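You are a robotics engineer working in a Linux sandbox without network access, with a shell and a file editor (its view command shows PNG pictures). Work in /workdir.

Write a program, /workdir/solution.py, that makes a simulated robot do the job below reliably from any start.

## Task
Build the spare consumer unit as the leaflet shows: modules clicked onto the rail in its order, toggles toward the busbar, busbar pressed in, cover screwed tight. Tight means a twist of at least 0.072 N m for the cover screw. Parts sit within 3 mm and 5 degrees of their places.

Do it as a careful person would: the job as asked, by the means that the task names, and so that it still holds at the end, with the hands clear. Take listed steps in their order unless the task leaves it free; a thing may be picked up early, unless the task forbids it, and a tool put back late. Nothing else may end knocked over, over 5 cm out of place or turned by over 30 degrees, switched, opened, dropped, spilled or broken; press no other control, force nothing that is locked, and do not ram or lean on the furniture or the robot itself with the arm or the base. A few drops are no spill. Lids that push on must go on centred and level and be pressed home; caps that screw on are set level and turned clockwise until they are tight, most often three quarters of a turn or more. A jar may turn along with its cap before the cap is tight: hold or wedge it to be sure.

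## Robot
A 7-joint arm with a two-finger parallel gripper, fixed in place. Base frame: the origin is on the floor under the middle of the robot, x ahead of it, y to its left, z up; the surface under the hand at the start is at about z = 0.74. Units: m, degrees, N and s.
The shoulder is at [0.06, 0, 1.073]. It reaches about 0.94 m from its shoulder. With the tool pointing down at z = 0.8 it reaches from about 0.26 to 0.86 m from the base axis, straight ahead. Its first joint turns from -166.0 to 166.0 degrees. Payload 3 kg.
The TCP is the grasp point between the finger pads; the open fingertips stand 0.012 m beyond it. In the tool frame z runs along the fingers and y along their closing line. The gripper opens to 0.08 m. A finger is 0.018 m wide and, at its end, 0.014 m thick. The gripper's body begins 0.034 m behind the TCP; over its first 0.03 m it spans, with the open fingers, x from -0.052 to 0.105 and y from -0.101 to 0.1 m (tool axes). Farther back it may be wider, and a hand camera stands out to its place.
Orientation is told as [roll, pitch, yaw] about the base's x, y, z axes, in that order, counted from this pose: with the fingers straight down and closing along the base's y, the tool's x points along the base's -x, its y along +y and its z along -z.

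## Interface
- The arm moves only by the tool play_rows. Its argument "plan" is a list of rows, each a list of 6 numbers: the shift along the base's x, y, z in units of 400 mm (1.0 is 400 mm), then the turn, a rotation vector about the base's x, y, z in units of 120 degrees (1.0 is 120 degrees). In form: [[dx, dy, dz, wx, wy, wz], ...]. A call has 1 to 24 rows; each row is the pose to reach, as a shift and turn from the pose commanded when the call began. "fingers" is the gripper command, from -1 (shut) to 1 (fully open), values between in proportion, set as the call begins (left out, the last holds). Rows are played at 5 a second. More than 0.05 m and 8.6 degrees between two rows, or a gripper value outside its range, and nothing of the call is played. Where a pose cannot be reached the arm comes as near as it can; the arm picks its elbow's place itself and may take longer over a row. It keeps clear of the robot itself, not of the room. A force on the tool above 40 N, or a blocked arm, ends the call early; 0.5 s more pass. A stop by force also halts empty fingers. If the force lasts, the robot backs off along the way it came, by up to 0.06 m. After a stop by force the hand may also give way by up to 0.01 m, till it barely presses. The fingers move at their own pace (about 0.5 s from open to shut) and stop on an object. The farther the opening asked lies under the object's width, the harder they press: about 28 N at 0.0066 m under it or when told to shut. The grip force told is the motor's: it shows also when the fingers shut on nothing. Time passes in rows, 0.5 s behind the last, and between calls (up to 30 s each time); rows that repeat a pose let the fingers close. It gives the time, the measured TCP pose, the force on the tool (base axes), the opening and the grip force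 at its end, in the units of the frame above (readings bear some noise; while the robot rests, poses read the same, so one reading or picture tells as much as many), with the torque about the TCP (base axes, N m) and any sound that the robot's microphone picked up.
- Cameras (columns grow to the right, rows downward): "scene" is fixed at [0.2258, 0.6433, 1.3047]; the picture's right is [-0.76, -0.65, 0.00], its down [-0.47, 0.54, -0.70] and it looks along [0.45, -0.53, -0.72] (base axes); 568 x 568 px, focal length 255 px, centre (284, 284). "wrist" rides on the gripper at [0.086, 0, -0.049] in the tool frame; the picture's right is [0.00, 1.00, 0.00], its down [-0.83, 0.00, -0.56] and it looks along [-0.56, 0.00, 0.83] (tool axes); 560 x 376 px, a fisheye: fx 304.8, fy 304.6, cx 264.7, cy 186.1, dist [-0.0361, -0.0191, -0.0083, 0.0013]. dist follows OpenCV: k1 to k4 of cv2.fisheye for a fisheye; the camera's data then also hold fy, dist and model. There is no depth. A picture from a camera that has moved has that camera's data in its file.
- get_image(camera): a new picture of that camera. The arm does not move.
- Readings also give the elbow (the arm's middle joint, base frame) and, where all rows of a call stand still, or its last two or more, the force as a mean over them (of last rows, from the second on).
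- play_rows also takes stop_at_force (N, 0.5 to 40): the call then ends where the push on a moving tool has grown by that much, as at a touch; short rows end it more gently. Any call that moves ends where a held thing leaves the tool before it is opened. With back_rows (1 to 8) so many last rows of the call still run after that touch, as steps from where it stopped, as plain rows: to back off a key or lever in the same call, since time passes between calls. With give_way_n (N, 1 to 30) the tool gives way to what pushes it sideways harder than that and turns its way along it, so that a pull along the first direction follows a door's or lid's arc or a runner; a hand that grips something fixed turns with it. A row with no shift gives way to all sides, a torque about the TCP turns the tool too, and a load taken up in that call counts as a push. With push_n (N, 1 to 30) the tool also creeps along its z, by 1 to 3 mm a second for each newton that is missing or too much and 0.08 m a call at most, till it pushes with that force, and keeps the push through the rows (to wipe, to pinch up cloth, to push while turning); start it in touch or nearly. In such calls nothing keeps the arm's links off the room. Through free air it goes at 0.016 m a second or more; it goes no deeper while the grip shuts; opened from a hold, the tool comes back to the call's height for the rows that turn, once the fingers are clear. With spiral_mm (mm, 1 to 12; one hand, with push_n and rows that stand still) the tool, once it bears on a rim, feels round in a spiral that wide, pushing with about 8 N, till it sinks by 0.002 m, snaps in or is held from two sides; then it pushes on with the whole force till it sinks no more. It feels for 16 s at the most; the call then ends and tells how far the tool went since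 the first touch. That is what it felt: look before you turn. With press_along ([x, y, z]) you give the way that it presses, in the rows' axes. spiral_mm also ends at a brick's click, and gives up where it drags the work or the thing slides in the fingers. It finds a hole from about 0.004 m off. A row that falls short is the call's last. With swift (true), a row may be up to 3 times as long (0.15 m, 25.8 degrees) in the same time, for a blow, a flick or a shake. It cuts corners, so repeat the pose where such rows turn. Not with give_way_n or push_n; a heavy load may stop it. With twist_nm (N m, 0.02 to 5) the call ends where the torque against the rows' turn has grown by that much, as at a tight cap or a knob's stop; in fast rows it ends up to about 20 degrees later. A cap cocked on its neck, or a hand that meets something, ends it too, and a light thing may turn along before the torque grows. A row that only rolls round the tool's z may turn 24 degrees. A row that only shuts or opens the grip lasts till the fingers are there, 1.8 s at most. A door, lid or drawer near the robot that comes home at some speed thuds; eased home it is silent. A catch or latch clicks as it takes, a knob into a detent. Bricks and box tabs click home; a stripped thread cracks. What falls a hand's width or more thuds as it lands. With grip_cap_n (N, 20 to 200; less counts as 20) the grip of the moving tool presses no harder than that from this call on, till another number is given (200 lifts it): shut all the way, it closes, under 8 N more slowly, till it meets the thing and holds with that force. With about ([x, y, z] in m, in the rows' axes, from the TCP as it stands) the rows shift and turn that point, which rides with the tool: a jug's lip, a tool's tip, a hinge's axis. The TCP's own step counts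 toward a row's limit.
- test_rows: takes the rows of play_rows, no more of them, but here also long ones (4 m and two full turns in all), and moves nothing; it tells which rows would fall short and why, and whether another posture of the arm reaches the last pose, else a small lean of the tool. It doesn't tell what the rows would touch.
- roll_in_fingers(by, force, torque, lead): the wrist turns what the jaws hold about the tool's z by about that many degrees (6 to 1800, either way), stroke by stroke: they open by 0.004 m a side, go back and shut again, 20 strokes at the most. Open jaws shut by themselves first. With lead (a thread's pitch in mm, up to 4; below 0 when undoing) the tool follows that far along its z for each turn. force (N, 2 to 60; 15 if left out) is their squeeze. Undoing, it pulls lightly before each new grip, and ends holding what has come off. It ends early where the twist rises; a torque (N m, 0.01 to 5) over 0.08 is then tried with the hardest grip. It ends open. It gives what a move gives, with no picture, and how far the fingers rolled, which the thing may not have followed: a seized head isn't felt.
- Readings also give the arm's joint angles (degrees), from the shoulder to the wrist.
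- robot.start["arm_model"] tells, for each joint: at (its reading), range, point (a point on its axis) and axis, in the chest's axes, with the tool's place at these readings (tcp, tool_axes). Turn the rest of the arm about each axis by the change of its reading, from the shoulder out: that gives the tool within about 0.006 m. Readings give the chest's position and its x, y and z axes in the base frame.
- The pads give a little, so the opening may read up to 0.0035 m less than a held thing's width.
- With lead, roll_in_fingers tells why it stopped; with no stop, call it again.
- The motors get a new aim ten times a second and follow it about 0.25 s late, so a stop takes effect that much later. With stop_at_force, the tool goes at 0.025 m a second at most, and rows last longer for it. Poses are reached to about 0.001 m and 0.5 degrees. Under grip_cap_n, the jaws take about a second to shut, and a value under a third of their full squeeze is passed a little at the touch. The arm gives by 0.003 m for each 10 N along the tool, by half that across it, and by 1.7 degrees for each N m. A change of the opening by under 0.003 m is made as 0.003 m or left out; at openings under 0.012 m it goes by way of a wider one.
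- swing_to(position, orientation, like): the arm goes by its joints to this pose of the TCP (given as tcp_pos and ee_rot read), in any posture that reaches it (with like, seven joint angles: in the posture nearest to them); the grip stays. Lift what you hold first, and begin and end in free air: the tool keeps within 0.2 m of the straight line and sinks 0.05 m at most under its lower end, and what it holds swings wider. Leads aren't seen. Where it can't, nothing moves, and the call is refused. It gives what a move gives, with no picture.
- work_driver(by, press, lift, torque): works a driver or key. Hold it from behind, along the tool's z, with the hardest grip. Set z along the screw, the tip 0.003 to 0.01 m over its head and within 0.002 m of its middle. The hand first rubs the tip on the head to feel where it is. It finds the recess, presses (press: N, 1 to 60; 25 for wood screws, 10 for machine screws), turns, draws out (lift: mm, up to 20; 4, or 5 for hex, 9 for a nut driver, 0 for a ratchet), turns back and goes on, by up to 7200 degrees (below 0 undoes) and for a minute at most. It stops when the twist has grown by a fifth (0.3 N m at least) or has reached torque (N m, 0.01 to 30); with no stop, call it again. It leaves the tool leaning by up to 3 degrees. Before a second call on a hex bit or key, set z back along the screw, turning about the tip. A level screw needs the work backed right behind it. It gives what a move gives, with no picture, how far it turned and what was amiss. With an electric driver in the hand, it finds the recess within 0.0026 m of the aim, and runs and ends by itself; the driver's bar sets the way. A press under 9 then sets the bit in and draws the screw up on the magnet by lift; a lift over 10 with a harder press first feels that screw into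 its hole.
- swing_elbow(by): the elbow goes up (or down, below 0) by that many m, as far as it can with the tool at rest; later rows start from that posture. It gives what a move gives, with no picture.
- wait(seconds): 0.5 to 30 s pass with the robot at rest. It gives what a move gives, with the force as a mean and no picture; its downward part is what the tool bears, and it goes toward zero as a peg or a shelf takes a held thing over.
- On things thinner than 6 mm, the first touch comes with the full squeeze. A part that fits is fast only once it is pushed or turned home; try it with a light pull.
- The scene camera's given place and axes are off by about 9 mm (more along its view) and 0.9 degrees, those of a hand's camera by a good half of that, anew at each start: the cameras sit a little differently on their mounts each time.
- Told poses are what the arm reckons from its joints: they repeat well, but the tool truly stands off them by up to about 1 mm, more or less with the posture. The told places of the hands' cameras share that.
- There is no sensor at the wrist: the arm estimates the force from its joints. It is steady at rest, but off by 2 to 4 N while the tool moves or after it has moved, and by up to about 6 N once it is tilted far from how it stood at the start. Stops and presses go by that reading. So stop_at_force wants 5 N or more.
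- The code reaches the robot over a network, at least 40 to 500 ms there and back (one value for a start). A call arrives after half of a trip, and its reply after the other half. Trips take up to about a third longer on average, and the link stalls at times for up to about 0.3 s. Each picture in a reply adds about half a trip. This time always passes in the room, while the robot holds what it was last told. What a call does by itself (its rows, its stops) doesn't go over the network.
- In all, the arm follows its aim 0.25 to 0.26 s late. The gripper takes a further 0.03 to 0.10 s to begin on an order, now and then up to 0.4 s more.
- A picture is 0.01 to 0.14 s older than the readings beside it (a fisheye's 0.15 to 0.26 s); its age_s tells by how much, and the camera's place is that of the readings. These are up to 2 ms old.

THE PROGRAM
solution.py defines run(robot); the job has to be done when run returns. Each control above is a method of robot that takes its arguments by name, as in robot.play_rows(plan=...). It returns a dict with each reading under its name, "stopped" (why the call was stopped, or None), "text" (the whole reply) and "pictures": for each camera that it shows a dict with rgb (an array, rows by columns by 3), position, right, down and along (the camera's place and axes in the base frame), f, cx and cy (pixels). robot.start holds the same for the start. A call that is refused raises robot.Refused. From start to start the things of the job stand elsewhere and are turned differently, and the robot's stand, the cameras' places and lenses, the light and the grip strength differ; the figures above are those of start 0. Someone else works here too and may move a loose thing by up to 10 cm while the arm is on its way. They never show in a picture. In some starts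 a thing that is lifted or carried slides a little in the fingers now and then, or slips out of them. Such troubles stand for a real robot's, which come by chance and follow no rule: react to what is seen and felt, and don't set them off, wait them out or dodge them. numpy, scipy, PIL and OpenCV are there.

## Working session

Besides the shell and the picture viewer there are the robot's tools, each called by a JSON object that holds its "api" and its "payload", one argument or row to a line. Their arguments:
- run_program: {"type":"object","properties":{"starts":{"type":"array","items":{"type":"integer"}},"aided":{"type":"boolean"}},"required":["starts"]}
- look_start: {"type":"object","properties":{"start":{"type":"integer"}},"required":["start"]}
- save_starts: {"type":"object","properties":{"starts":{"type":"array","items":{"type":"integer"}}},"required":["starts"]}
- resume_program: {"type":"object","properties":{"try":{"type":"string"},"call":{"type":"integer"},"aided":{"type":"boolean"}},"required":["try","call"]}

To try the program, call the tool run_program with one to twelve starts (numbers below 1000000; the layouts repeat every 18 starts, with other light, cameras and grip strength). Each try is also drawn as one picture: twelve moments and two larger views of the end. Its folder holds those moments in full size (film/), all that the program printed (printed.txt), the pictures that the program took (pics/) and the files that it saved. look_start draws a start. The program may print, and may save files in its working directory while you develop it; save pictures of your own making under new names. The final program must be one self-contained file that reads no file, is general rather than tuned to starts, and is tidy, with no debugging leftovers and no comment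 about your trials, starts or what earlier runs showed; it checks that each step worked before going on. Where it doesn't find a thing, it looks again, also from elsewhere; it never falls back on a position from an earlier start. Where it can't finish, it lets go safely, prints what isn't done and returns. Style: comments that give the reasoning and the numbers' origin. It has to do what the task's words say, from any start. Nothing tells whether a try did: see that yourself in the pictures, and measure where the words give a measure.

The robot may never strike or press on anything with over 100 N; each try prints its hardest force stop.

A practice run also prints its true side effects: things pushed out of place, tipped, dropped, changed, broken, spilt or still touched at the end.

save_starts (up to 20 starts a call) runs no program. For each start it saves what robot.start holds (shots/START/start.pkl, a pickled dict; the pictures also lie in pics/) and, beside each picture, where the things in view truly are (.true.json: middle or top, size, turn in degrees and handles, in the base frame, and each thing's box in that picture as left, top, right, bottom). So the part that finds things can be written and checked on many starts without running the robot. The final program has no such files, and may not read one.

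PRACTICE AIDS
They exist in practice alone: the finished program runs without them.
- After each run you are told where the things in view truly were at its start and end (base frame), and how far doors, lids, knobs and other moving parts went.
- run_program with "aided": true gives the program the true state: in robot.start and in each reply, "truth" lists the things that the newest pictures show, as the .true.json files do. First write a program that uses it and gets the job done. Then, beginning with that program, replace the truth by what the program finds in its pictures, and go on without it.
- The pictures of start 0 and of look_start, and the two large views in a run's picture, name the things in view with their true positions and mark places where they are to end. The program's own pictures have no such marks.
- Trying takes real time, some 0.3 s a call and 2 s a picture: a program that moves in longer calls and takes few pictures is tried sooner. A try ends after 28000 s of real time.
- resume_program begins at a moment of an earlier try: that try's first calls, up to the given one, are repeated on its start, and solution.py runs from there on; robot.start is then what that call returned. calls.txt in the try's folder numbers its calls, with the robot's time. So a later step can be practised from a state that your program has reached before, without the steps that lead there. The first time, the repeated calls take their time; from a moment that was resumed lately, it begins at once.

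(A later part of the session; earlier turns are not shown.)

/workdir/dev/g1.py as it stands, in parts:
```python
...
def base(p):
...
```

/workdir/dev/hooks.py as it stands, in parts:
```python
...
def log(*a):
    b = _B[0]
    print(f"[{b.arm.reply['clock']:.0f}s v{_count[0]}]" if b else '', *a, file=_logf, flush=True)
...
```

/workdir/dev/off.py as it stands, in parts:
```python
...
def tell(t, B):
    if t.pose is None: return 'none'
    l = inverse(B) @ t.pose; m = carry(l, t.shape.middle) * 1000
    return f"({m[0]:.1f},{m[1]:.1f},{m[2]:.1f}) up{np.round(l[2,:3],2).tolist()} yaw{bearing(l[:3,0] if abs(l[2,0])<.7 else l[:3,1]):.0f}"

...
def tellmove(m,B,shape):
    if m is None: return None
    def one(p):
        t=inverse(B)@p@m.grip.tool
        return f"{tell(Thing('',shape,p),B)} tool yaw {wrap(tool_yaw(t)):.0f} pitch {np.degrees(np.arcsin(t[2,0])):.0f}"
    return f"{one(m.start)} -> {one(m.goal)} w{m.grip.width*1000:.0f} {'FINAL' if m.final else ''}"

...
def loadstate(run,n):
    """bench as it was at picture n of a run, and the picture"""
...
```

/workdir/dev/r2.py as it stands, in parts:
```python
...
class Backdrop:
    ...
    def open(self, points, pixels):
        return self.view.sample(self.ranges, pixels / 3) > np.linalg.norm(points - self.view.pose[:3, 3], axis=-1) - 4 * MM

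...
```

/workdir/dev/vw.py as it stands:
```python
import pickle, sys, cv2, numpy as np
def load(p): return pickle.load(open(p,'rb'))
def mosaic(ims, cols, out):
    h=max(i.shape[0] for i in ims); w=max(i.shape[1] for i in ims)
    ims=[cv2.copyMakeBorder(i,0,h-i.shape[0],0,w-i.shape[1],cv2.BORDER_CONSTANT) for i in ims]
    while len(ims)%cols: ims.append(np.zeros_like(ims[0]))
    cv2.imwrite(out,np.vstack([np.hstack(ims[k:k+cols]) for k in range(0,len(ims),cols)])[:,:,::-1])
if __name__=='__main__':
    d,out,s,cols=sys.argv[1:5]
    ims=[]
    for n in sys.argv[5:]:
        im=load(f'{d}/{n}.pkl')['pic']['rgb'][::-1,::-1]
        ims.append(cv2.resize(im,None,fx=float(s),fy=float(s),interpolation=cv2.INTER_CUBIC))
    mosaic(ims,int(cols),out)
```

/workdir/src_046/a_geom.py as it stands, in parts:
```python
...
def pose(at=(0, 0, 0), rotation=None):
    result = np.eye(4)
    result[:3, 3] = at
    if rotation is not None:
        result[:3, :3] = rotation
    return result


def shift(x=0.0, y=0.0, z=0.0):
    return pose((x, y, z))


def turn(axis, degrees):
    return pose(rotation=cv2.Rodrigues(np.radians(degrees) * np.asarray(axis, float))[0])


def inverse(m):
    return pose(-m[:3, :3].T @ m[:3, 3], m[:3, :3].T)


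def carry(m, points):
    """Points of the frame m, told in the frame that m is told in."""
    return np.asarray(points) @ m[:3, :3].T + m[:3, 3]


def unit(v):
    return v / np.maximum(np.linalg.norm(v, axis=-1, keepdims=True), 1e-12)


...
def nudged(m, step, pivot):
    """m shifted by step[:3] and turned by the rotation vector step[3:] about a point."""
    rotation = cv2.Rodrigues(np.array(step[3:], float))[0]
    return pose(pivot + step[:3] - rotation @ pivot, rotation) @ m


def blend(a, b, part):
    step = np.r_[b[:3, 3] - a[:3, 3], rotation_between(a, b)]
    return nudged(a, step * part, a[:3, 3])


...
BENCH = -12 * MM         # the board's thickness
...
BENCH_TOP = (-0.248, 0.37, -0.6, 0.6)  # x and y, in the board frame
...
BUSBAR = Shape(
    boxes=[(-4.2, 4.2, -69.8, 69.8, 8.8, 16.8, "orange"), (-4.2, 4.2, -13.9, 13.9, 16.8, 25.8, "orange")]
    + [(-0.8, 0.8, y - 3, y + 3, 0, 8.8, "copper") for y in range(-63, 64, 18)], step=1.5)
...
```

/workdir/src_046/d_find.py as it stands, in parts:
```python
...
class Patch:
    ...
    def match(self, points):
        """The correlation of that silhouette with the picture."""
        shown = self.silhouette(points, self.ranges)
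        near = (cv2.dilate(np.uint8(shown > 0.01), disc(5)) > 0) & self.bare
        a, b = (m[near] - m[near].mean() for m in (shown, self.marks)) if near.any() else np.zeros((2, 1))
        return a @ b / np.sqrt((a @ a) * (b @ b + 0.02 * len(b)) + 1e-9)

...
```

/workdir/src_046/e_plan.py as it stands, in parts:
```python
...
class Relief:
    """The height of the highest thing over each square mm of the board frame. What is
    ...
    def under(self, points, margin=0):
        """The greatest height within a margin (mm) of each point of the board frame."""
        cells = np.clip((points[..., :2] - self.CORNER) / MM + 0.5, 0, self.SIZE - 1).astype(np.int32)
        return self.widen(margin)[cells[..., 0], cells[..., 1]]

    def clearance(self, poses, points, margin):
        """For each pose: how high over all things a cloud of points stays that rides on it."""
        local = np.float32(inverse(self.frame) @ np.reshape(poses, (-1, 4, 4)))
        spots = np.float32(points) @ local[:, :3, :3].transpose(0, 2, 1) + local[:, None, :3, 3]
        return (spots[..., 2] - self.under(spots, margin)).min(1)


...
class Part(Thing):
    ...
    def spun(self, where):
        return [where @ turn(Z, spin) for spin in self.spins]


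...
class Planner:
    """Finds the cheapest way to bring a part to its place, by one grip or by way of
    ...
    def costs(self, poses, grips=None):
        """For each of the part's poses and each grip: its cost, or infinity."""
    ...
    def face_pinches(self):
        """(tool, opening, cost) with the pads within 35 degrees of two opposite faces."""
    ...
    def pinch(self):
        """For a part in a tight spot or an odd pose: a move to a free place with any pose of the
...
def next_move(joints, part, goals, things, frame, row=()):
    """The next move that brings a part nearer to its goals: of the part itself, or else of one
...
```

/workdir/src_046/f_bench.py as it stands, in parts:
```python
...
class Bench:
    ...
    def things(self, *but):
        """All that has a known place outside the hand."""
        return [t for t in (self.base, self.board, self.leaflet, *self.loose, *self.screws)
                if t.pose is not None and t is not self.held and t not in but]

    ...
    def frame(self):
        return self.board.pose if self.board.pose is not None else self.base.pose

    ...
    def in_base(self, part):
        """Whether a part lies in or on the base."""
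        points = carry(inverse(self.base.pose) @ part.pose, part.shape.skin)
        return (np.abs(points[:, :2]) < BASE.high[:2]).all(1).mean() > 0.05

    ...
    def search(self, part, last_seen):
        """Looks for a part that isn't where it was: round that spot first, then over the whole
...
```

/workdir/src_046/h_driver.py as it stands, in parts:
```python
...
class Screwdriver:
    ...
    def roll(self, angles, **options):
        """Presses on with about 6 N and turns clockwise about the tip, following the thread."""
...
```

```bash
cd /workdir; cat src/i_job.py src/j_run.py
```

```text
# ---------------------------------------------------------------------------- the job

TRIES = 12


class Job:
    """The leaflet's steps."""

    def __init__(self, hand):
        self.hand, self.bench, self.arm = hand, hand.bench, hand.arm
        self.driver, self.miscount = Screwdriver(hand), 0

    def tool(self, x=0.0, y=0.0, z=0.0):
        """The tool's pose that holds the part so many mm off its place."""
        return self.hand.tool_for(self.bench.base.pose @ pose(np.array([x, y, z]) * MM) @ self.bench.held.place)

    def height(self):
        """How many mm over its place the held part is."""
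        return (self.arm.pose[2, 3] - self.tool()[2, 3]) / MM

    def hover(self, *offset):
        """Carries the part over its place, and looks how it sits and where the unit is."""
        self.bench.travel(self.tool(*offset))
        self.bench.align(self.hand.inspect())

    def leave(self):
        """Lets go of a part that is in its place."""
        part = self.bench.held
        self.hand.let_go(self.bench.base.pose @ part.place)
        part.mounted = True

    def attempt(self, step, *arguments):
        """Tries a step until it has worked; after trouble the hand is freed and looks anew."""
        for count in range(1, TRIES + 1):
            try:
                if count > 1:
                    self.recover()
                return step(*arguments)
            except (Trouble, ValueError):  # the latter from a fit or a plan that has nothing to go on
                if count == TRIES:
                    raise

    def recover(self):
        """Ends with empty fingers, well above the bench."""
        hand, arm = self.hand, self.arm
        if self.driver.in_use and hand.holds():
            arm.aim = arm.pose
            self.driver.withdraw(0.025)
            self.driver.put_back()
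        self.driver.in_use = False
        hand.free()

    def rescue(self, screw, coming):
        """A screw that lies where the coming parts would keep the hand out is moved first."""
        hand, bench = self.hand, self.bench

        def cost(things):
            planner = Planner(self.arm.joints, screw, things, bench.frame)
            regular = planner.costs(screw.spun(screw.pose)).min()
            pinch = regular > 4 and planner.pinch()
            return min(regular, pinch.cost) if pinch else regular

        if screw.pose is None:
            try:
                bench.search(screw, bench.at())
            except Lost:  # it may come to light once more parts are gone
                return
        for _ in range(3):
            fixed = [thing for thing in bench.things() if not isinstance(thing, Part) or thing.mounted]
            later = cost(fixed + [part.placed(bench.base.pose @ part.place) for part in coming])
            if later < 4 or later < cost(bench.things(screw)):
                return
            hand.fetch(screw, park=True)

    def clear_base(self, but=None):
        """Takes whatever lies loose in or on the base out of it."""
        for part in self.bench.loose:
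            if part is not but and part.pose is not None and not part.mounted and self.bench.in_base(part):
                self.hand.fetch(part, park=True)

    def mount_next(self):
        """The first of the leaflet's steps up to the cover that isn't done."""
        bench = self.bench
        part = next(part for part in bench.stack if not part.mounted)
        self.clear_base(but=part)
        if not all(earlier.mounted for earlier in bench.stack[:bench.stack.index(part)]):
            return
        if part is bench.cover:
            for screw in bench.screws:
                self.rescue(screw, [part])
            # The cover in the hand will hide the base.
            bench.align(bench.look(bench.base.middle, 0.25, bench.heading + 45, 75))
        if self.hand.fetch(part):
            {bench.busbar: self.mount_busbar, bench.cover: self.mount_cover}.get(part, self.mount_module)(part)

    def mount_module(self, module):
        hand, bench, arm = self.hand, self.bench, self.arm
        # Brushing a neighbour pops it off the rail. So where there is room the module comes down
        # 3 mm beside it, closes up just above the rail's end stops, and tries from the far side inward.
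        later = bench.modules[bench.modules.index(module) + 1:]
        beside, first = (3, 0.4) if not later else (0, 0) if later[0].mounted else (3, 1)
        self.hover(0, beside, 80)
        arm.move(self.tool(0, beside, 78))
        if hand.feel(self.tool(0, beside, 14), step=0.005):
            raise Trouble(f"the {module.name} met something on its way to the rail")
        for x, y in ((0, 0), (0, -0.6), (-1, 0), (1, 0), (0, -1.2), (0, 0.8), (-1, -0.8), (1, -0.8), (-2, 0), (2, 0)):
            arm.settle(self.tool(x + 0.5, first + y, 13))
            hand.feel(self.tool(x + 0.5, first + y, -3), step=0.002)
            if self.height() < 3.5 and hand.press(30):
                return self.leave()
        raise Trouble(f"the {module.name} doesn't click onto the rail")

    def check_catches(self):
        """Counts by ear whether all that has clicked still holds. A module that has popped off
        is pressed on again; one that has left its place counts as loose again."""
        bench = self.bench

        def mounted():
            return [part for part in (*bench.modules, bench.busbar) if part.mounted]

        def missing():
            return len(mounted()) - self.arm.catches - self.miscount

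        if missing() > 0:
            bench.cover.mounted = False
            self.clear_base()
        if missing() > 0 and not bench.busbar.mounted:
            views = [bench.look(bench.base.middle, 0.24, bench.heading + yaw, 62) for yaw in (-30, 40)]
            bench.align(views[-1])
            for module in mounted():
                trial = module.placed(module.pose)
                merit = fit([trial], views, bench.things(module), (6, 4, 3, 2, 1.5))
                metres, degrees = gap(trial.pose, module.pose)
                if metres > 3.5 * MM or degrees > 5 or merit * colour_match(trial, views, bench.things(module)) < 0.15:
                    module.pose, module.mounted = trial.pose, False
        for module in reversed(bench.modules):
            if module.mounted and missing() > 0:
                # Clear of the toggle; the shut fingers are 18 mm wide along the rail.
                self.hand.poke(carry(module.pose, (0.009, 0, 0.068)), bench.heading + 90, 24)
        if bench.busbar.mounted and missing() > 0:
            self.press_busbar()
        self.miscount += missing()

    def press_busbar(self):
        self.hand.poke(carry(self.bench.busbar.pose, BUSBAR.high * Z), self.bench.heading, 35)

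    def mount_busbar(self, busbar):
        hand, arm = self.hand, self.arm
        self.hover(0, 0, 42)
        if hand.feel(self.tool(0, 0, 13), step=0.004):
            raise Trouble("the busbar met something on its way to the modules")
        # The prongs have 0.7 mm to spare in the modules' slot, and are 8.8 mm long.
        for x in (0, -0.8, 0.8, -1.6, 1.6, -2.4, 2.4, -3.2, 3.2):
            arm.settle(self.tool(x, 0, 12))
            hand.feel(self.tool(x, 0, -2), step=0.002)
            if self.height() < 6:
                break
        else:
            raise Trouble("the busbar's prongs don't find their slot")
        snaps = arm.heard["snap"]
        self.leave()
        self.press_busbar()
        if arm.heard["snap"] == snaps:
            busbar.mounted = False
            raise Trouble("the busbar doesn't snap in")

    def mount_cover(self, cover):
        hand, bench, arm = self.hand, self.bench, self.arm
        bench.travel(self.tool(0, 0, 58))
        hand.inspect()
        arm.move(self.tool(0, 0, 56))
        hand.feel(self.tool(0, 0, 10), step=0.004)
        for x, y in spots(2, 2, 0.7):
            arm.settle(self.tool(x, y, max(9, self.height() + 2)))
            hand.feel(self.tool(x, y, -4), step=0.002)
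            if self.height() < 3:
                hand.press(15)
                return self.leave()
        raise Trouble(f"the {cover.name} doesn't go on")

    def peck(self, about, reach, lift):
        """Pecks with the held screw round a spot (mm off its place) till it sinks in; gives where.
        Held by a corner of the fingers, it would be turned aside if it were dragged."""
        hand, arm, level = self.hand, self.arm, self.height()
        # The pads centre it, so it is the less sure along them.
        along = bearing(np.cross(self.tool()[:3, 1] @ self.bench.base.pose[:3, :3], Z))
        for spot in spots(*reach):
            x, y = about + carry(turn(Z, along), (*spot, 0))[:2]
            over, down = (self.tool(x, y, level + z) for z in (lift, -1.6))
            arm.play([shift(z=over[2, 3] - arm.aim[2, 3]) @ arm.aim] * 2 + [over] * 3 + [down] * 2)
            hand.check_hold()
            if self.height() < level - 0.8:
                hand.feel(self.tool(x, y, -4), step=0.002)
                if self.height() < level - 2:
                    return np.array([x, y])
        raise Trouble("the screw doesn't find its hole")

    def insert(self, screw):
        """The cover's hole leaves a screw 0.5 mm, and the post's under it less."""
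        hand, arm = self.hand, self.arm
        hand.fetch(screw)
        self.hover(0, 0, 50)
        arm.move(self.tool(7, 0, 13), step=0.02)
        hand.feel(self.tool(7, 0, 0), step=0.002)
        level = self.height()  # with its tip on the cover: 5 as planned
        if not 2.5 < level < 9:
            raise Trouble("the screw doesn't sit in the fingers as planned")
        spot = self.peck(np.zeros(2), (3.6, 1.5, 0.7), 2.5)
        if self.height() > level - 4.7:  # it stands on the post's rim, 3 mm down
            self.peck(spot, (2.1, 1.1, 0.5), 1.5)
        hand.rise(0.5 * MM)
        self.leave()

    def set_screw(self, screw):
        """Stands a screw in its hole, and looks that it does. It drops until its thread meets
        the post's, with the head's top 8.5 mm over the cover; tight, that is 4 mm."""
        bench = self.bench
        if not screw.mounted:
            self.insert(screw)
        hole = carry(bench.base.pose, (0, screw.place[1, 3], PLATE))
        merit, where, _ = bench.examine(hole + 0.005 * Z)
        where, height = where if merit > screw.least_merit else None, np.inf
        # The pictures tell a screw that has fallen over, but its height only to 6 mm.
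        if where is None or abs(where[2, 2]) > 0.9 and np.linalg.norm((where[:3, 3] - hole)[:2]) < 4 * MM:
            height = 0.0085 + self.hand.touch(hole + 0.0085 * Z, bench.heading + 90)
            self.hand.rise(0.04)
        screw.mounted = bool(0.0025 < height < 0.0115)
        screw.pose = pose(hole + np.clip(height, 0.004, 0.0085) * Z) if screw.mounted else where
        if not screw.mounted:
            raise Trouble("the screw doesn't stand in its hole")

    def tighten(self, screw):
        if not self.driver.in_use:
            if self.bench.driver.home is not None:  # a go that failed may have upset the screw
                self.attempt(self.set_screw, screw)
            self.driver.take()
        self.driver.tighten(screw)

    def return_driver(self):
        """Puts the driver back, and looks that it lies where it lay."""
        for _ in range(3):
            if self.driver.in_use:
                self.driver.put_back()
            self.bench.locate(self.bench.driver)
            if self.driver.is_home():
                return
            self.driver.take()
        raise Trouble("the screwdriver doesn't stay in its place")

    def build(self):
        bench = self.bench
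        self.attempt(bench.get_to_know)
        for screw in bench.screws:
            self.attempt(self.rescue, screw, bench.modules)
        for _ in range(4 * len(bench.stack)):
            if not all(part.mounted for part in bench.stack):
                self.attempt(self.mount_next)
                self.attempt(self.check_catches)
        if not bench.cover.mounted:
            raise Trouble("the parts don't stay in the unit")
        for step, screw in itertools.product((self.set_screw, self.tighten), bench.screws):
            self.attempt(step, screw)
        self.attempt(self.return_driver)

    def give_up(self):
        """Lets go in the usual way if that works, and else on whatever is under the hand."""
        for way in (self.recover, self.hand.free, self.hand.set_down_here):
                return way()
            self.arm.aim = self.arm.pose

    def undone(self):
        bench = self.bench
        return [f"{part.name} not mounted" for part in bench.stack + bench.screws if not part.mounted] \
            + [f"{screw.name} not tight" for screw in bench.screws if screw.mounted and not screw.tight] \
            + ["screwdriver not put back"] * (bench.driver.home is not None and not self.driver.is_home())


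def run(robot):
    job = Job(Hand(Bench(Arm(robot))))
    try:
        job.build()
    except Exception as error:  # whatever it was, the hand must not be left holding a part
        print(f"Gave up: {error}.")
        job.give_up()
    undone = job.undone()
    print("Not done: " + ", ".join(undone) + "." if undone else "The unit is built and both screws are tight.")
```

```bash
cd /workdir; cat > dev/fall.py <<'EOF'
"""crude tumbling on a height field, to make fallen poses"""
from off import *
from scipy.spatial import ConvexHull
def dense(shape):
    pts=[shape.edges, shape.skin]
    for h in shape.boxes: pts.append(np.array(list(itertools.product(*h))))
    for x,y,r,z0,z1 in shape.cylinders:
        a=np.radians(np.arange(0,360,15))
        for z in (z0,z1): pts.append(np.c_[x+r*np.cos(a),y+r*np.sin(a),z+0*a])
    return np.vstack(pts)
def com(shape):
    v=np.prod(shape.hulls[:,:,1]-shape.hulls[:,:,0],1); return (shape.hulls.mean(2)*v[:,None]).sum(0)/v.sum()
def settle(shape, p, relief, pts):
    """p in the board frame"""
    c0=com(shape); tol=min(.0004,shape.radius*.02)
    for it in range(400):
        w=carry(p,pts); g=w[:,2]-relief.under(w); p=shift(z=-g.min())@p; w[:,2]-=g.min(); g-=g.min()
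        con=w[g<tol]; c=carry(p,c0)
        hull=cv2.convexHull(np.float32(con[:,:2]*1000),returnPoints=False)[:,0]; H=con[hull]
        if len(H)>2 and cv2.pointPolygonTest(np.float32(H[:,:2]*1000),(float(c[0]*1000),float(c[1]*1000)),True)>-0.05: return p
        A,B=H,np.roll(H,-1,0); d=B-A; t=np.clip(((c-A)[:,:2]*d[:,:2]).sum(1)/np.maximum((d[:,:2]**2).sum(1),1e-12),0,1)
        Q=A+d*t[:,None]; k=np.linalg.norm((c-Q)[:,:2],axis=1).argmin(); q=Q[k]
        if np.linalg.norm((c-q)[:2])<.0002: return p
        axis=np.cross(Z,unit((c-q)*(1,1,0)))
        if np.linalg.norm(d[k])>.004 and 0<t[k]<1: axis=unit(d[k])*np.sign(d[k]@axis)
        for ang in (4,1,.3):
            n=nudged(p,np.r_[0,0,0,axis*np.radians(ang)],q); w2=carry(n,pts)
            if (w2[:,2]-relief.under(w2)).min()>-tol*1.5: break
        else: return p
        p=n
    return p
def fallen(b, part, rng, area, upright=None):
    relief=Relief(b.things(part),b.frame); pts=dense(part.shape)
    while True:
        R=Rotation.random(random_state=rng.integers(1<<30)).as_matrix() if upright is None else upright(rng)
        at=np.array([rng.uniform(*area[:2]),rng.uniform(*area[2:]),.2])
        p=settle(part.shape,pose(at-R@part.shape.middle,R),relief,pts)
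        yield b.frame@p
EOF
cat > dev/st1.py <<'EOF'
from fall import *
run,n,N,seed=sys.argv[1],int(sys.argv[2]),int(sys.argv[3]),int(sys.argv[4])
b,v=loadstate(run,n); b.held=None; part=b.busbar; rng=np.random.default_rng(seed)
def up(rng): return (turn(Z,rng.normal(0,8) if rng.random()<.6 else rng.uniform(0,360))@turn(X,rng.normal(0,6))@turn(Y,rng.uniform(0,360)))[:3,:3]
g=fallen(b,part,rng,(-.225,-.02,-.1,.15),up); bad=[]; t0=time.time(); costs=[]
for i in range(N):
    part.pose=next(g); t=time.time()
    if abs(part.pose[2,2])>.97 and not b.in_base(part): continue
    row=[m for m in b.modules if m.mounted and b.in_base(part)]
    try:
        m=next_move(b.arm.joints,part,part.spun(b.base.pose@part.place),b.things(),b.frame,row); costs.append(m.cost)
        if m.part is not part: print('  other',m.part.name,tell(part,b.frame),round(time.time()-t,1),flush=True)
    except Trouble: bad.append(part.pose); print('NONE',tell(part,b.frame),np.round((inverse(b.frame)@part.pose)[:3,1],2),round(time.time()-t,1),flush=True)
print(len(bad),'of',len(costs)+len(bad),round(time.time()-t0))
pickle.dump(bad,open(f'/workdir/data/bad_{run}_{seed}.pkl','wb'))
EOF
export OMP_NUM_THREADS=1; grep -n "DONE mount_module blank" runs/047_start102/log.txt; (timeout 500 ./o st1.py 047_start98 120 60 1 > /tmp/a.txt 2>&1 &) ; n=$(grep "DONE mount_module blank" runs/047_start102/log.txt | tail -1 | sed 's/.* v\([0-9]*\)\].*/\1/'); timeout 500 ./o st1.py 047_start102 $((n+1)) 60 2; cat /tmp/a.txt
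```

```text
188:[572s v67] DONE mount_module blank module catches 9
  other cover (-96.3,2.9,4.3) up[1.0, -0.0, 0.03] yaw91 5.1
NONE (-207.0,17.6,-2.7) up[0.91, 0.02, -0.41] yaw88 [0.04 1.   0.02] 3.0
  other blank module (-35.4,-12.8,74.6) up[0.99, -0.08, -0.09] yaw-91 19.5
  other cover (-128.4,-80.7,4.3) up[-1.0, -0.0, 0.0] yaw80 3.0
1 of 58 141
  other blank module (-46.9,16.4,45.2) up[0.36, -0.12, -0.92] yaw177 17.0
  other blank module (-47.2,-29.6,39.9) up[0.41, -0.01, -0.91] yaw180 30.3
NONE (-117.7,-63.0,4.4) up[1.0, -0.01, -0.0] yaw94 [-0.07  1.   -0.01] 14.0
  other blank module (-34.8,-28.4,78.2) up[-0.87, 0.01, -0.5] yaw90 21.9
```

```bash
cd /workdir; sleep 45; cat /tmp/a.txt; cat > dev/st2.py <<'EOF'
from fall import *
b,v=loadstate('047_start98',120); b.held=None; part=b.busbar
bad=[part.pose]+pickle.load(open('/workdir/data/bad_047_start98_1.pkl','rb'))
for p in bad:
    part.pose=p; print(tell(part,b.frame), np.round((inverse(b.frame)@p)[:3,:3].T,2).tolist())
    pl=Planner(b.arm.joints,part,b.things(part),b.frame)
    c=pl.costs(part.spun(p)); print(' regular',np.isfinite(c).sum(), c.min())
    o=list(pl.face_pinches()); print(' pinch options',len(o)); m=pl.pinch(); print(' pinch', m and (m.cost, tellmove(m,b.frame,BUSBAR)))
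print([ (t.name,tell(t,b.frame)) for t in b.things() if not getattr(t,'mounted',False)])
EOF
export OMP_NUM_THREADS=1; ./o st2.py
```

```text
  other blank module (-46.9,16.4,45.2) up[0.36, -0.12, -0.92] yaw177 17.0
  other blank module (-47.2,-29.6,39.9) up[0.41, -0.01, -0.91] yaw180 30.3
NONE (-117.7,-63.0,4.4) up[1.0, -0.01, -0.0] yaw94 [-0.07  1.   -0.01] 14.0
  other blank module (-34.8,-28.4,78.2) up[-0.87, 0.01, -0.5] yaw90 21.9
  other cover (-116.2,-89.9,4.6) up[1.0, 0.0, -0.03] yaw97 4.1
1 of 55 195
(-204.6,301.8,-2.5) up[-0.9, 0.0, -0.44] yaw-90 [[0.44, -0.0, -0.9], [0.0, -1.0, 0.0], [-0.9, -0.0, -0.44]]
 regular 0 inf
 pinch options 26488
 pinch None
(-117.7,-63.0,4.4) up[1.0, -0.01, -0.0] yaw94 [[-0.0, 0.01, 1.0], [-0.07, 1.0, -0.01], [-1.0, -0.07, -0.0]]
 regular 0 inf
 pinch options 40664
 pinch None
[('base', '(0.5,0.3,34.5) up[-0.0, -0.0, 1.0] yaw0'), ('board', '(-50.0,-0.0,1.8) up[-0.0, -0.0, 1.0] yaw0'), ('leaflet', '(211.1,-34.3,120.9) up[-0.5, 0.0, 0.87] yaw6'), ('cover', '(10.1,-288.0,25.7) up[-0.0, -0.0, 1.0] yaw0'), ('screwdriver', '(-115.3,-295.4,11.8) up[0.0, 1.0, 0.05] yaw180'), ('busbar', '(-117.7,-63.0,4.4) up[1.0, -0.01, -0.0] yaw94'), ('cover screw', '(-136.4,-124.5,3.7) up[0.0, 0.99, 0.16] yaw160'), ('cover screw', '(105.8,-289.5,-8.3) up[0.0, 0.99, 0.16] yaw135')]
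```

```bash
cd /workdir; cat src/b_arm.py | sed -n 60,192p; grep -n "def lowered" -A8 src/d_find.py; grep -n "def ground_under" -A10 src/d_find.py; grep -n "def measure" -A32 src/d_find.py; grep -n "def rolled_fits" -A22 src/d_find.py; python3 -c "import mujoco" ; python3 -c "import pybullet"
```

```text
    def _solve(self, goals, swung, freedom):
        q = np.radians(np.add(swung, [[bearing(g[:3, 3] - self.points[0]), 30, 0, 100, 0, 50, self.roll_for(g)]
                                      for g in goals]))
        low, high = np.radians(self.limits).T
        for _ in range(25):
            tools, axes, points = self.forward(q)
            twist = Rotation.from_matrix(goals[:, :3, :3] @ tools[:, :3, :3].transpose(0, 2, 1))
            miss = np.hstack([goals[:, :3, 3] - tools[:, :3, 3], 0.3 * twist.as_rotvec()])
            jacobian = np.concatenate([np.cross(axes, tools[:, None, :3, 3] - points), 0.3 * axes], 2)
            jacobian *= freedom[:, None]
            gram = jacobian.transpose(0, 2, 1) @ jacobian + 3e-4 * np.eye(6)
            step = (jacobian @ np.linalg.solve(gram, miss[..., None]))[..., 0] * freedom
            q = np.clip(q + step / np.maximum(1, np.abs(step).max(1, keepdims=True) / 0.4), low, high)
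        ease = np.degrees(np.minimum(q - low, high - q).min(1))
        return np.degrees(q), np.where(np.linalg.norm(miss, axis=1) < 1.5 * MM, ease, -1.0)


class Arm:
    """Moves in straight lines. Rows count from the commanded pose, which the robot doesn't
    tell: aim keeps track of it, and is set anew from the reading wherever nothing pushes."""

    def __init__(self, robot):
        self.robot = robot
        self.joints = Joints(robot.start)
        self.heard = collections.Counter()
        self._note(robot.start)
        self.aim = self.pose

    def _note(self, reply):
        self.reply = reply
        self.pose = read_pose(reply)
        self.opening = reply["gripper_width"]
        self.force = np.array(reply.get("mean force", reply["force"]), float)
        self.listen(reply)
        return reply

    def listen(self, reply):
        self.heard.update({sound: str(reply.get("heard", "")).count(sound) for sound in ("snap", "pop")})
        return reply

    @property
    def catches(self):
        """How many push fits hold: each snaps as it takes and pops as it lets go."""
        return self.heard["snap"] - self.heard["pop"]

    def _send(self, control, **arguments):
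        try:
            return self._note(getattr(self.robot, control)(**arguments))
        except self.robot.Refused as refusal:
            raise NoWay(str(refusal)) from refusal

    def lift_elbow(self):
        self._send("swing_elbow", by=0.3)
        self.aim = self.pose

    def _rows(self, goals):
        rows, last = [], np.zeros(3)
        for goal in goals:  # a turn that has passed 180 degrees goes on the same way
            near = rotation_between(self.aim, goal)
            last = min(near, near - 2 * np.pi * unit(near), key=lambda v: np.linalg.norm(v - last))
            rows.append([*((goal[:3, 3] - self.aim[:3, 3]) / 0.4), *(np.degrees(last) / 120)])
        return rows

    def reaches(self, goals):
        try:
            return "every row is in reach" in self.listen(self.robot.test_rows(plan=self._rows(goals)))["text"]
        except self.robot.Refused:
            return False

    def play(self, goals, **options):
        """Plays poses as rows; gives the reason if the robot stopped before the last."""
        for first in range(0, len(goals), 24):
            part = goals[first:first + 24]
            stopped = self._send("play_rows", plan=self._rows(part), **options)["stopped"]
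            self.aim = self.pose if stopped else part[-1]
            if stopped:
                return stopped
        return None

    @staticmethod
    def line(start, goal, step, swing=8.0):
        metres, degrees = gap(start, goal)
        count = max(1, int(np.ceil(max(metres / step, degrees / swing))))
        return [blend(start, goal, (k + 1) / count) for k in range(count)]

    def move(self, *goals, step=0.04, swing=8.0, **options):
        """Through free air, by way of the given poses. Anything in the way is trouble."""
        rows = []
        for goal in goals:
            rows += self.line(rows[-1] if rows else self.aim, goal, step, swing)
        stopped = self.play(rows + rows[-1:], **options)
        self.aim = self.pose
        metres, degrees = gap(self.pose, goals[-1])
        if stopped or metres > 5 * MM or degrees > 3:
            raise Trouble(stopped or f"the arm fell {metres / MM:.0f} mm and {degrees:.0f} degrees short")

    def settle(self, goal, **options):
        """A move, with what is left of the arm's 1 mm of tracking error taken out."""
        self.move(goal, **options)
        for _ in range(2):
            metres, degrees = gap(self.pose, goal)
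            if metres > 0.35 * MM or degrees > 0.25:
                self.move(goal)

    def grip(self, opening):
        """Sets the fingers; a row that stands still lasts until they are there."""
        for _ in range(3):  # the jolt of meeting a fixed thing may halt them
            if not self.play([self.aim] * 2, fingers=float(np.clip(opening / 0.04 - 1, -1, 1))):
                break

    def route(self, goal, height, other_way=False, drawn_in=False):
        """Poses that lead up to a height, across, and down to the goal. The hand goes round
        the robot, and turns the way that should keep its last joint inside its range. Far out,
        a leaning hand can't turn; drawn in, it turns upright and within 0.55 m."""
        a, b = first, last = [shift(z=max(0, height - m[2, 3])) @ m for m in (self.aim, goal)]
        if drawn_in:
            a, b = (tool_pose((*(m[:2, 3] * min(1, 0.55 / np.hypot(*m[:2, 3]))), m[2, 3]), tool_yaw(m)) for m in (a, b))
        azimuths = [bearing(m[:3, 3] - self.joints.points[0]) for m in (a, b)]
        spin = (azimuths[1] - azimuths[0]) - (self.joints.roll_for(b) - self.reply["joint angles"][6])
        spin += wrap(tool_yaw(b) - tool_yaw(a) - spin)
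        spin -= 360 * np.sign(spin) * other_way
        unspun = pose(b[:3, 3], turn(Z, -spin)[:3, :3] @ b[:3, :3])
        count = max(1, int(np.ceil(max(abs(spin), abs(azimuths[1] - azimuths[0])) / 20)))
        across = []
        for part in np.arange(1, count + 1) / count:
            m = blend(a, unspun, part)
            radius = np.interp(part, (0, 1), [np.hypot(*p[:2, 3]) for p in (a, b)])
            at = (*(unit(m[:2, 3]) * max(np.hypot(*m[:2, 3]), min(radius, 0.5))), m[2, 3])
            across.append(pose(at, turn(Z, spin * part)[:3, :3] @ m[:3, :3]))
        return [first, a, *across, last, goal] if drawn_in else [first, *across, goal]


49:def lowered(shape, rotation):
50-    """The shape, turned so, as it rests on level ground with its middle over the origin."""
51-    x, y, _ = carry(rotation, shape.middle)
52-    return shift(-x, -y, -carry(rotation, shape.edges)[:, 2].min()) @ rotation
53-
54-
55-def ground_under(point, frame):
56-    """The height of the board or of the bench at a point, in the board frame."""
57-    local = carry(inverse(frame), point)
55:def ground_under(point, frame):
56-    """The height of the board or of the bench at a point, in the board frame."""
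57-    local = carry(inverse(frame), point)
58-    return np.where((local[..., :2] > BOARD.low[:2]).all(-1) & (local[..., :2] < BOARD.high[:2]).all(-1), 0.0, BENCH)
59-
60-
61-def level_cells(area, cell):
62-    return np.stack(np.meshgrid(np.arange(*area[:2], cell), np.arange(*area[2:], cell), [0.0], indexing="ij"), -1)[:, :, 0]
63-
64-
65-class Plan:
151:def measure(thing, views, others, frame):
152-    """Fits a thing that is about in place. It is taken to lie flat on the ground unless
153-    another pose fits clearly better. Gives a merit: 0.3 to 0.8 for a true fit."""
154-    views = best_views(thing, views, others, 5)
155-    reaches = (6, 4, 3, 2, 1.5)
156-    if thing.shape.round:
157-        thing.pose = unrolled(thing.pose)
158-    local = inverse(frame) @ thing.pose
159-    spot = pose((*carry(local, thing.shape.middle)[:2], ground_under(thing.middle, frame)))
160-
161-    def weigh(trial, give):
162-        share = fit([trial], views, others, reaches, give)
163-        points = carry(trial.pose, trial.shape.skin)
164-        sunk = carry(inverse(frame), points)[:, 2] - ground_under(points, frame) < -3 * MM
165-        return share * colour_match(trial, views, others) * (sunk.mean() < 0.02)
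166-
167-    merit = weigh(thing, FREE if len(views) > 1 else RESTING)  # one view doesn't tell the distance
168-    grounded = carry(local, thing.shape.edges)[:, 2].min() < 0.02  # else it lies on other things
169-    for rotation in thing.shape.rests:
170-        spin = local[:3, :3] @ rotation[:3, :3].T
171-        if grounded and spin[2, 2] > 0.94:
172-            flat = thing.placed(frame @ spot @ turn(Z, bearing(spin[:, 0])) @ lowered(thing.shape, rotation))
173-            flat_merit = weigh(flat, RESTING)
174-            points = carry(flat.pose, flat.shape.skin)
175-            nothing_to_lean_on = np.ptp(ground_under(points, frame)) == 0 and all(
176-                o.distance(points[points[:, 2] > points[:, 2].min() + 2 * MM]).min() > 1.5 * MM
177-                for o in others if np.linalg.norm(o.middle - flat.middle) < o.shape.radius + flat.shape.radius)
178-            if flat_merit > (0.6 if nothing_to_lean_on else 0.9) * merit and not overlap(flat, raised(others)):
179-                thing.pose, merit = flat.pose, flat_merit
180-    return merit
181-
182-
183-def overlap(thing, others):
197:def rolled_fits(thing, views, others, frame):
198-    """(merit, pose) of fits that begin with the thing rolled about its length, as it may lean."""
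199-    length = thing.pose[:3, np.argmax(thing.shape.high - thing.shape.low)]
200-    for roll in np.radians(range(0, 360, 45)):
201-        trial = thing.placed(nudged(thing.pose, np.r_[0, 0, 0, roll * length], thing.middle))
202-        soak(trial, best_views(trial, views, others, 5), others)
203-        yield measure(trial, views, others, frame) * (not overlap(trial, others)), trial.pose
204-
205-
206-def find(thing, plan, others):
207-    """The best fit of a thing among a plan's guesses: (merit, pose)."""
208-    taken = Relief(others, plan.frame).under(plan.cells) > 20 * MM
209-    guesses = [g for rotation in thing.shape.rests
210-               for g in plan.guesses(thing.shape, lowered(thing.shape, rotation), taken, 8)]
211-    guesses = [thing.placed(where) for _, where in sorted(guesses, key=lambda g: -g[0])]
212-    guesses = list(itertools.islice((g for g in guesses if not overlap(g, raised(others))), 6))
213-    fits = [(0.0, None)]
214-    for guess in guesses:
215-        trial = guess.placed(guess.pose)
216-        slide(trial, best_views(trial, plan.views, others, 4), others, grid(0.008, 0.001))
217-        fits.append((measure(trial, plan.views, others, plan.frame) * (not overlap(trial, others)), trial.pose))
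218-    if max(merit for merit, _ in fits) < 0.4:
219-        fits += [found for guess in guesses[:3] for found in rolled_fits(guess, plan.views, others, plan.frame)]Traceback (most recent call last):
  File "<string>", line 1, in <module>
    import pybullet
ModuleNotFoundError: No module named 'pybullet'
```

```bash
cd /workdir; cat > dev/fall.py <<'EOF'
"""drops my own shape models to make fallen poses for planner tests (board frame)"""
from off import *
import mujoco
def geoms(shape, extra=''):
    s=''
    for h in shape.boxes:
        s+=f'<geom type="box" pos="{" ".join(map(str,h.mean(1)))}" size="{" ".join(map(str,(h[:,1]-h[:,0])/2))}" {extra}/>'
    for x,y,r,z0,z1 in shape.cylinders:
        s+=f'<geom type="cylinder" pos="{x} {y} {(z0+z1)/2}" size="{r} {(z1-z0)/2}" {extra}/>'
    return s
def quat(m): return np.roll(Rotation.from_matrix(m[:3,:3]).as_quat(),1)
class World:
    def __init__(s,b,part):
        s.b=b; x0,x1,y0,y1=BENCH_TOP; F=inverse(b.frame)
        xml=f'<mujoco><option timestep="0.0005" cone="elliptic"/><default><geom friction="0.6 0.003 0.0003" condim="6" solref="0.004 1"/></default><worldbody><geom type="box" pos="{(x0+x1)/2} 0 {BENCH-.02}" size="{(x1-x0)/2} {y1} .02"/>'
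        for t in b.things(part):
            l=F@t.pose; xml+=f'<body pos="{" ".join(map(str,l[:3,3]))}" quat="{" ".join(map(str,quat(l)))}">{geoms(t.shape)}</body>'
        xml+=f'<body><freejoint/>{geoms(part.shape)}</body></worldbody></mujoco>'
        s.m=mujoco.MjModel.from_xml_string(xml); s.d=mujoco.MjData(s.m)
    def drop(s,p,vel=(0,0,0,0,0,0),T=1.5):
        m,d=s.m,s.d; mujoco.mj_resetData(m,d); d.qpos[:3]=p[:3,3]; d.qpos[3:]=quat(p); d.qvel[:]=vel
        mujoco.mj_step(m,d,int(T/.0005))
        return pose(d.qpos[:3].copy(),Rotation.from_quat(np.roll(d.qpos[3:],-1)).as_matrix())
def carried(b,part,start,goal,rng):
    """where the part comes to rest after it has left the hand somewhere between start and goal (board frame)"""
    w=World(b,part); relief=Relief(b.things(part),b.frame)
    while True:
        s=start(rng) if callable(start) else start
        t=np.clip(rng.uniform(-.15,1.15),0,1); p=blend(s,goal,t)
        p=nudged(p,np.r_[rng.normal(0,.004,2),0,rng.normal(0,.15,3)],carry(p,part.shape.middle))
        p=shift(z=rng.uniform(.015,.07)-relief.clearance(b.frame@p,part.shape.skin,8)[0])@p
        v=unit((goal-s)[:3,3]*(1,1,0))*rng.uniform(0,.15)*(0<t<1)
        yield b.frame@w.drop(p,np.r_[v,rng.normal(0,3,3)])
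def state_after(run,what):
    import re
    n=[int(re.search(r' v(\d+)\]',l).group(1)) for l in open(f'/workdir/runs/{run}/log.txt') if what in l][-1]
    b,v=loadstate(run,n+1); b.held=None; return b
EOF
cat > dev/st1.py <<'EOF'
from fall import *
run,N,seed=sys.argv[1],int(sys.argv[2]),int(sys.argv[3])
b=state_after(run,'DONE mount_module blank'); part=b.busbar; rng=np.random.default_rng(seed); F=inverse(b.frame)
def start(rng):
    k=rng.random()
    if k<.45: return shift(-.15,0,.003)
    if k<.7: return shift(-.205,rng.uniform(-.3,.3),-.01)@turn(Y,28)
    return shift(rng.uniform(-.2,-.11),rng.uniform(-.1,.2),0)@turn(Z,rng.uniform(0,360))@turn(Y,90)
g=carried(b,part,start,F@b.base.pose@part.place,rng); bad=[]; t0=time.time(); n=0
for i in range(N):
    part.pose=next(g); t=time.time(); n+=1
    if (F@part.pose)[2,3]<-.05: print('floor'); continue
    if abs(part.pose[2,2])>.97 and not b.in_base(part): print('stands',tell(part,b.frame)); continue
    row=[m for m in b.modules if m.mounted and b.in_base(part)]
    try:
        m=next_move(b.arm.joints,part,part.spun(b.base.pose@part.place),b.things(),b.frame,row)
        if m.part is not part: bad.append(part.pose); print('  other',m.part.name,tell(part,b.frame),round(time.time()-t,1),flush=True)
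    except Trouble: bad.append(part.pose); print('NONE',tell(part,b.frame),np.round((F@part.pose)[:3,1],2),round(time.time()-t,1),flush=True)
    pickle.dump(bad,open(f'/workdir/data/bad_{run}_{seed}.pkl','wb'))
print(len(bad),'of',n,round(time.time()-t0))
EOF
export OMP_NUM_THREADS=1; (timeout 400 ./o st1.py 047_start98 60 1 > /tmp/a.txt 2>&1 &) ; timeout 400 ./o st1.py 047_start102 60 2; sleep 20; cat /tmp/a.txt
```

```text
NONE (-108.4,-3.9,7.0) up[-0.98, 0.03, -0.19] yaw84 [0.11 0.99 0.03] 14.7
  other blank module (-51.3,12.5,15.7) up[-0.46, -0.0, 0.89] yaw1 34.6
NONE (-56.4,-28.5,8.1) up[-1.0, 0.0, 0.0] yaw89 [0.01 1.   0.  ] 37.3
NONE (-108.4,-6.8,7.9) up[-0.98, 0.04, -0.22] yaw93 [-0.06  1.    0.04] 15.9
NONE (-98.9,36.4,4.2) up[-1.0, -0.0, 0.0] yaw76 [ 0.25  0.97 -0.  ] 8.2
  other blank module (-34.9,11.8,55.8) up[-0.84, 0.0, 0.55] yaw90 16.6
NONE (-117.2,-5.1,4.2) up[1.0, -0.0, 0.0] yaw106 [-0.28  0.96 -0.  ] 15.9
  other cover (-106.9,10.8,4.2) up[1.0, -0.0, 0.0] yaw80 7.0
  other cover (-96.2,14.4,4.2) up[1.0, -0.0, 0.0] yaw87 4.6
NONE (-55.3,25.3,8.1) up[1.0, 0.0, 0.0] yaw90 [0.01 1.   0.  ] 27.8
  other cover (-98.1,11.6,4.2) up[1.0, -0.0, 0.0] yaw83 5.4
NONE (-52.0,23.3,15.3) up[0.78, 0.0, -0.63] yaw90 [-0.  1.  0.] 19.7
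  other blank module (-58.3,3.3,8.1) up[1.0, 0.0, 0.0] yaw91 55.4
NONE (-111.1,24.7,8.9) up[-0.92, -0.0, -0.39] yaw73 [ 0.29  0.96 -0.  ] 10.0
  other blank module (-60.2,32.2,14.6) up[0.61, 0.0, 0.79] yaw0 28.4
  other blank module (-64.9,18.0,16.8) up[0.0, 0.0, -1.0] yaw-180 38.2
  other blank module (-60.1,3.8,16.8) up[0.0, -0.0, -1.0] yaw-176 31.1
NONE (-88.6,74.2,4.6) up[-1.0, 0.0, 0.09] yaw86 [0.07 1.   0.  ] 4.5
  other blank module (-58.3,6.4,8.1) up[-1.0, -0.0, 0.0] yaw90 26.8
  other blank module (-35.1,13.2,54.8) up[-1.0, 0.0, 0.0] yaw89 22.4
  other blank module (-64.6,-3.3,16.8) up[0.0, -0.0, -1.0] yaw180 42.0
  other blank module (-58.8,13.8,13.4) up[0.73, 0.0, 0.69] yaw92 14.5
NONE (-106.6,62.4,4.2) up[-1.0, -0.0, 0.0] yaw81 [ 0.15  0.99 -0.  ] 4.8
  other blank module (-58.1,-6.7,16.8) up[-0.0, -0.0, -1.0] yaw173 69.9
NONE (-57.9,18.0,8.1) up[1.0, -0.0, 0.0] yaw93 [-0.05  1.   -0.  ] 36.2
NONE (-49.2,6.2,17.0) up[0.55, -0.0, -0.83] yaw-180 [-0.  1. -0.] 30.7
NONE (-122.0,5.0,4.2) up[1.0, -0.0, 0.0] yaw105 [-0.26  0.97 -0.  ] 28.1
NONE (-98.8,49.2,4.2) up[-1.0, 0.0, 0.0] yaw84 [0.11 0.99 0.  ] 5.6
```

```bash
cd /workdir; cat > /tmp/sl.py <<'EOF'
import glob,re,collections
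takes=collections.Counter(); runs=0; ev=[]
for f in sorted(glob.glob('/workdir/runs/0[3-4]*/log.txt')):
    L=open(f).read().split('\n')
    if not L or not re.match(r'\[\d\d?s',L[0] or 'x'): continue
    runs+=1; part=None; armed=False
    for i,l in enumerate(L):
        m=re.search(r'\] move (.*?) \(',l)
        if m and 'TROUBLE' not in l: part=m.group(1).split()[-1]
        if 'take True' in l: takes[part]+=1; armed=True
        if armed and ('held thing left' in l or 'is not in the fingers' in l):
            armed=False; nxt=[x for x in L[i:i+25] if re.search(r'(find|tumbled|screw \d) ',x)]
            ev.append((part,f.split('/')[3],l[:14],(nxt[-1] if nxt else '')[13:90]))
print(runs,takes)
print(collections.Counter(e[0] for e in ev))
for e in ev:
    if e[0] in('busbar','cover','screwdriver'): print(e)
EOF
python3 /tmp/sl.py
```

```text
81 Counter({'breaker': 395, 'screw': 383, 'switch': 215, 'busbar': 127, 'screwdriver': 77, 'module': 70, 'cover': 58})
Counter({'breaker': 17, 'switch': 15, 'screwdriver': 10, 'screw': 9, 'busbar': 6, 'module': 4})
('screwdriver', '033_start18', '[858s v70]    ', 'nd screwdriver 0.32 (-125.5,-210.7,13.2) up[0.0, 1.0, 0.05] yaw-177.6')
('busbar', '035_start60', '[622s v64]    ', 'nd busbar 0.64 (-116.6,86.7,4.2) up[-1.0, -0.0, -0.0] yaw118.2')
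('busbar', '039_start6', '[901s v110]   ', 'ind busbar 0.75 (-101.7,70.6,4.2) up[-1.0, -0.0, 0.0] yaw96.7')
('screwdriver', '040_start39', '[1408s v152]  ', '  screw 2 0.85 (0.4,113.2,70.7) up[0.0, 0.0, 1.0] yaw0.0')
('screwdriver', '040_start39', '[2323s v180] f', '  screw 2 0.89 (0.4,-112.4,68.6) up[0.0, 0.0, 1.0] yaw0.0')
('busbar', '041_start46', '[641s v76]    ', 'nd busbar 0.66 (-167.0,102.0,4.2) up[-1.0, -0.0, -0.0] yaw-52.9')
('screwdriver', '041_start46', '[1626s v133]  ', 'tumbled screwdriver 0.51 (-112.3,-173.3,11.8) up[0.0, 1.0, 0.05] yaw-165.1')
('screwdriver', '042_start84', '[1813s v178]  ', '  screw 2 0.75 (0.7,-112.0,81.0) up[-0.0, -0.0, -1.0] yaw0.0')
('busbar', '044_start75', '[751s v96]    ', 'ind busbar 0.7 (-167.6,217.1,4.2) up[-1.0, 0.0, 0.0] yaw90.1')
('screwdriver', '044_start80', '[1225s v143]  ', 'tumbled screwdriver 0.04 (351.7,-242.0,-0.2) up[0.0, 1.0, 0.05] yaw88.9')
('screwdriver', '047_start100', '[1223s v130]  ', '  screw 2 0.86 (0.5,112.9,70.3) up[-0.0, 0.0, 1.0] yaw0.0')
('screwdriver', '047_start105', '[1978s v158]  ', 'tumbled screwdriver 0.5 (-102.8,-277.9,11.8) up[-0.0, 1.0, 0.05] yaw179.0')
('busbar', '047_start110', '[696s v82]    ', 'ind busbar 0.63 (22.8,265.9,4.2) up[-1.0, -0.0, -0.0] yaw-149.9')
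('screwdriver', '047_start110', '[1283s v143]  ', '  screw 2 0.83 (1.2,113.4,70.8) up[0.0, 0.0, 1.0] yaw0.0')
('screwdriver', '047_start94', '[1825s v151]  ', 'tumbled screwdriver 0.52 (-123.1,-279.6,11.8) up[-0.0, 1.0, 0.05] yaw-179.2')
('busbar', '047_start98', '[1003s v112]  ', 'find busbar 0.59 (-204.6,301.8,-2.5) up[-0.9, 0.0, -0.44] yaw-89.9')
```

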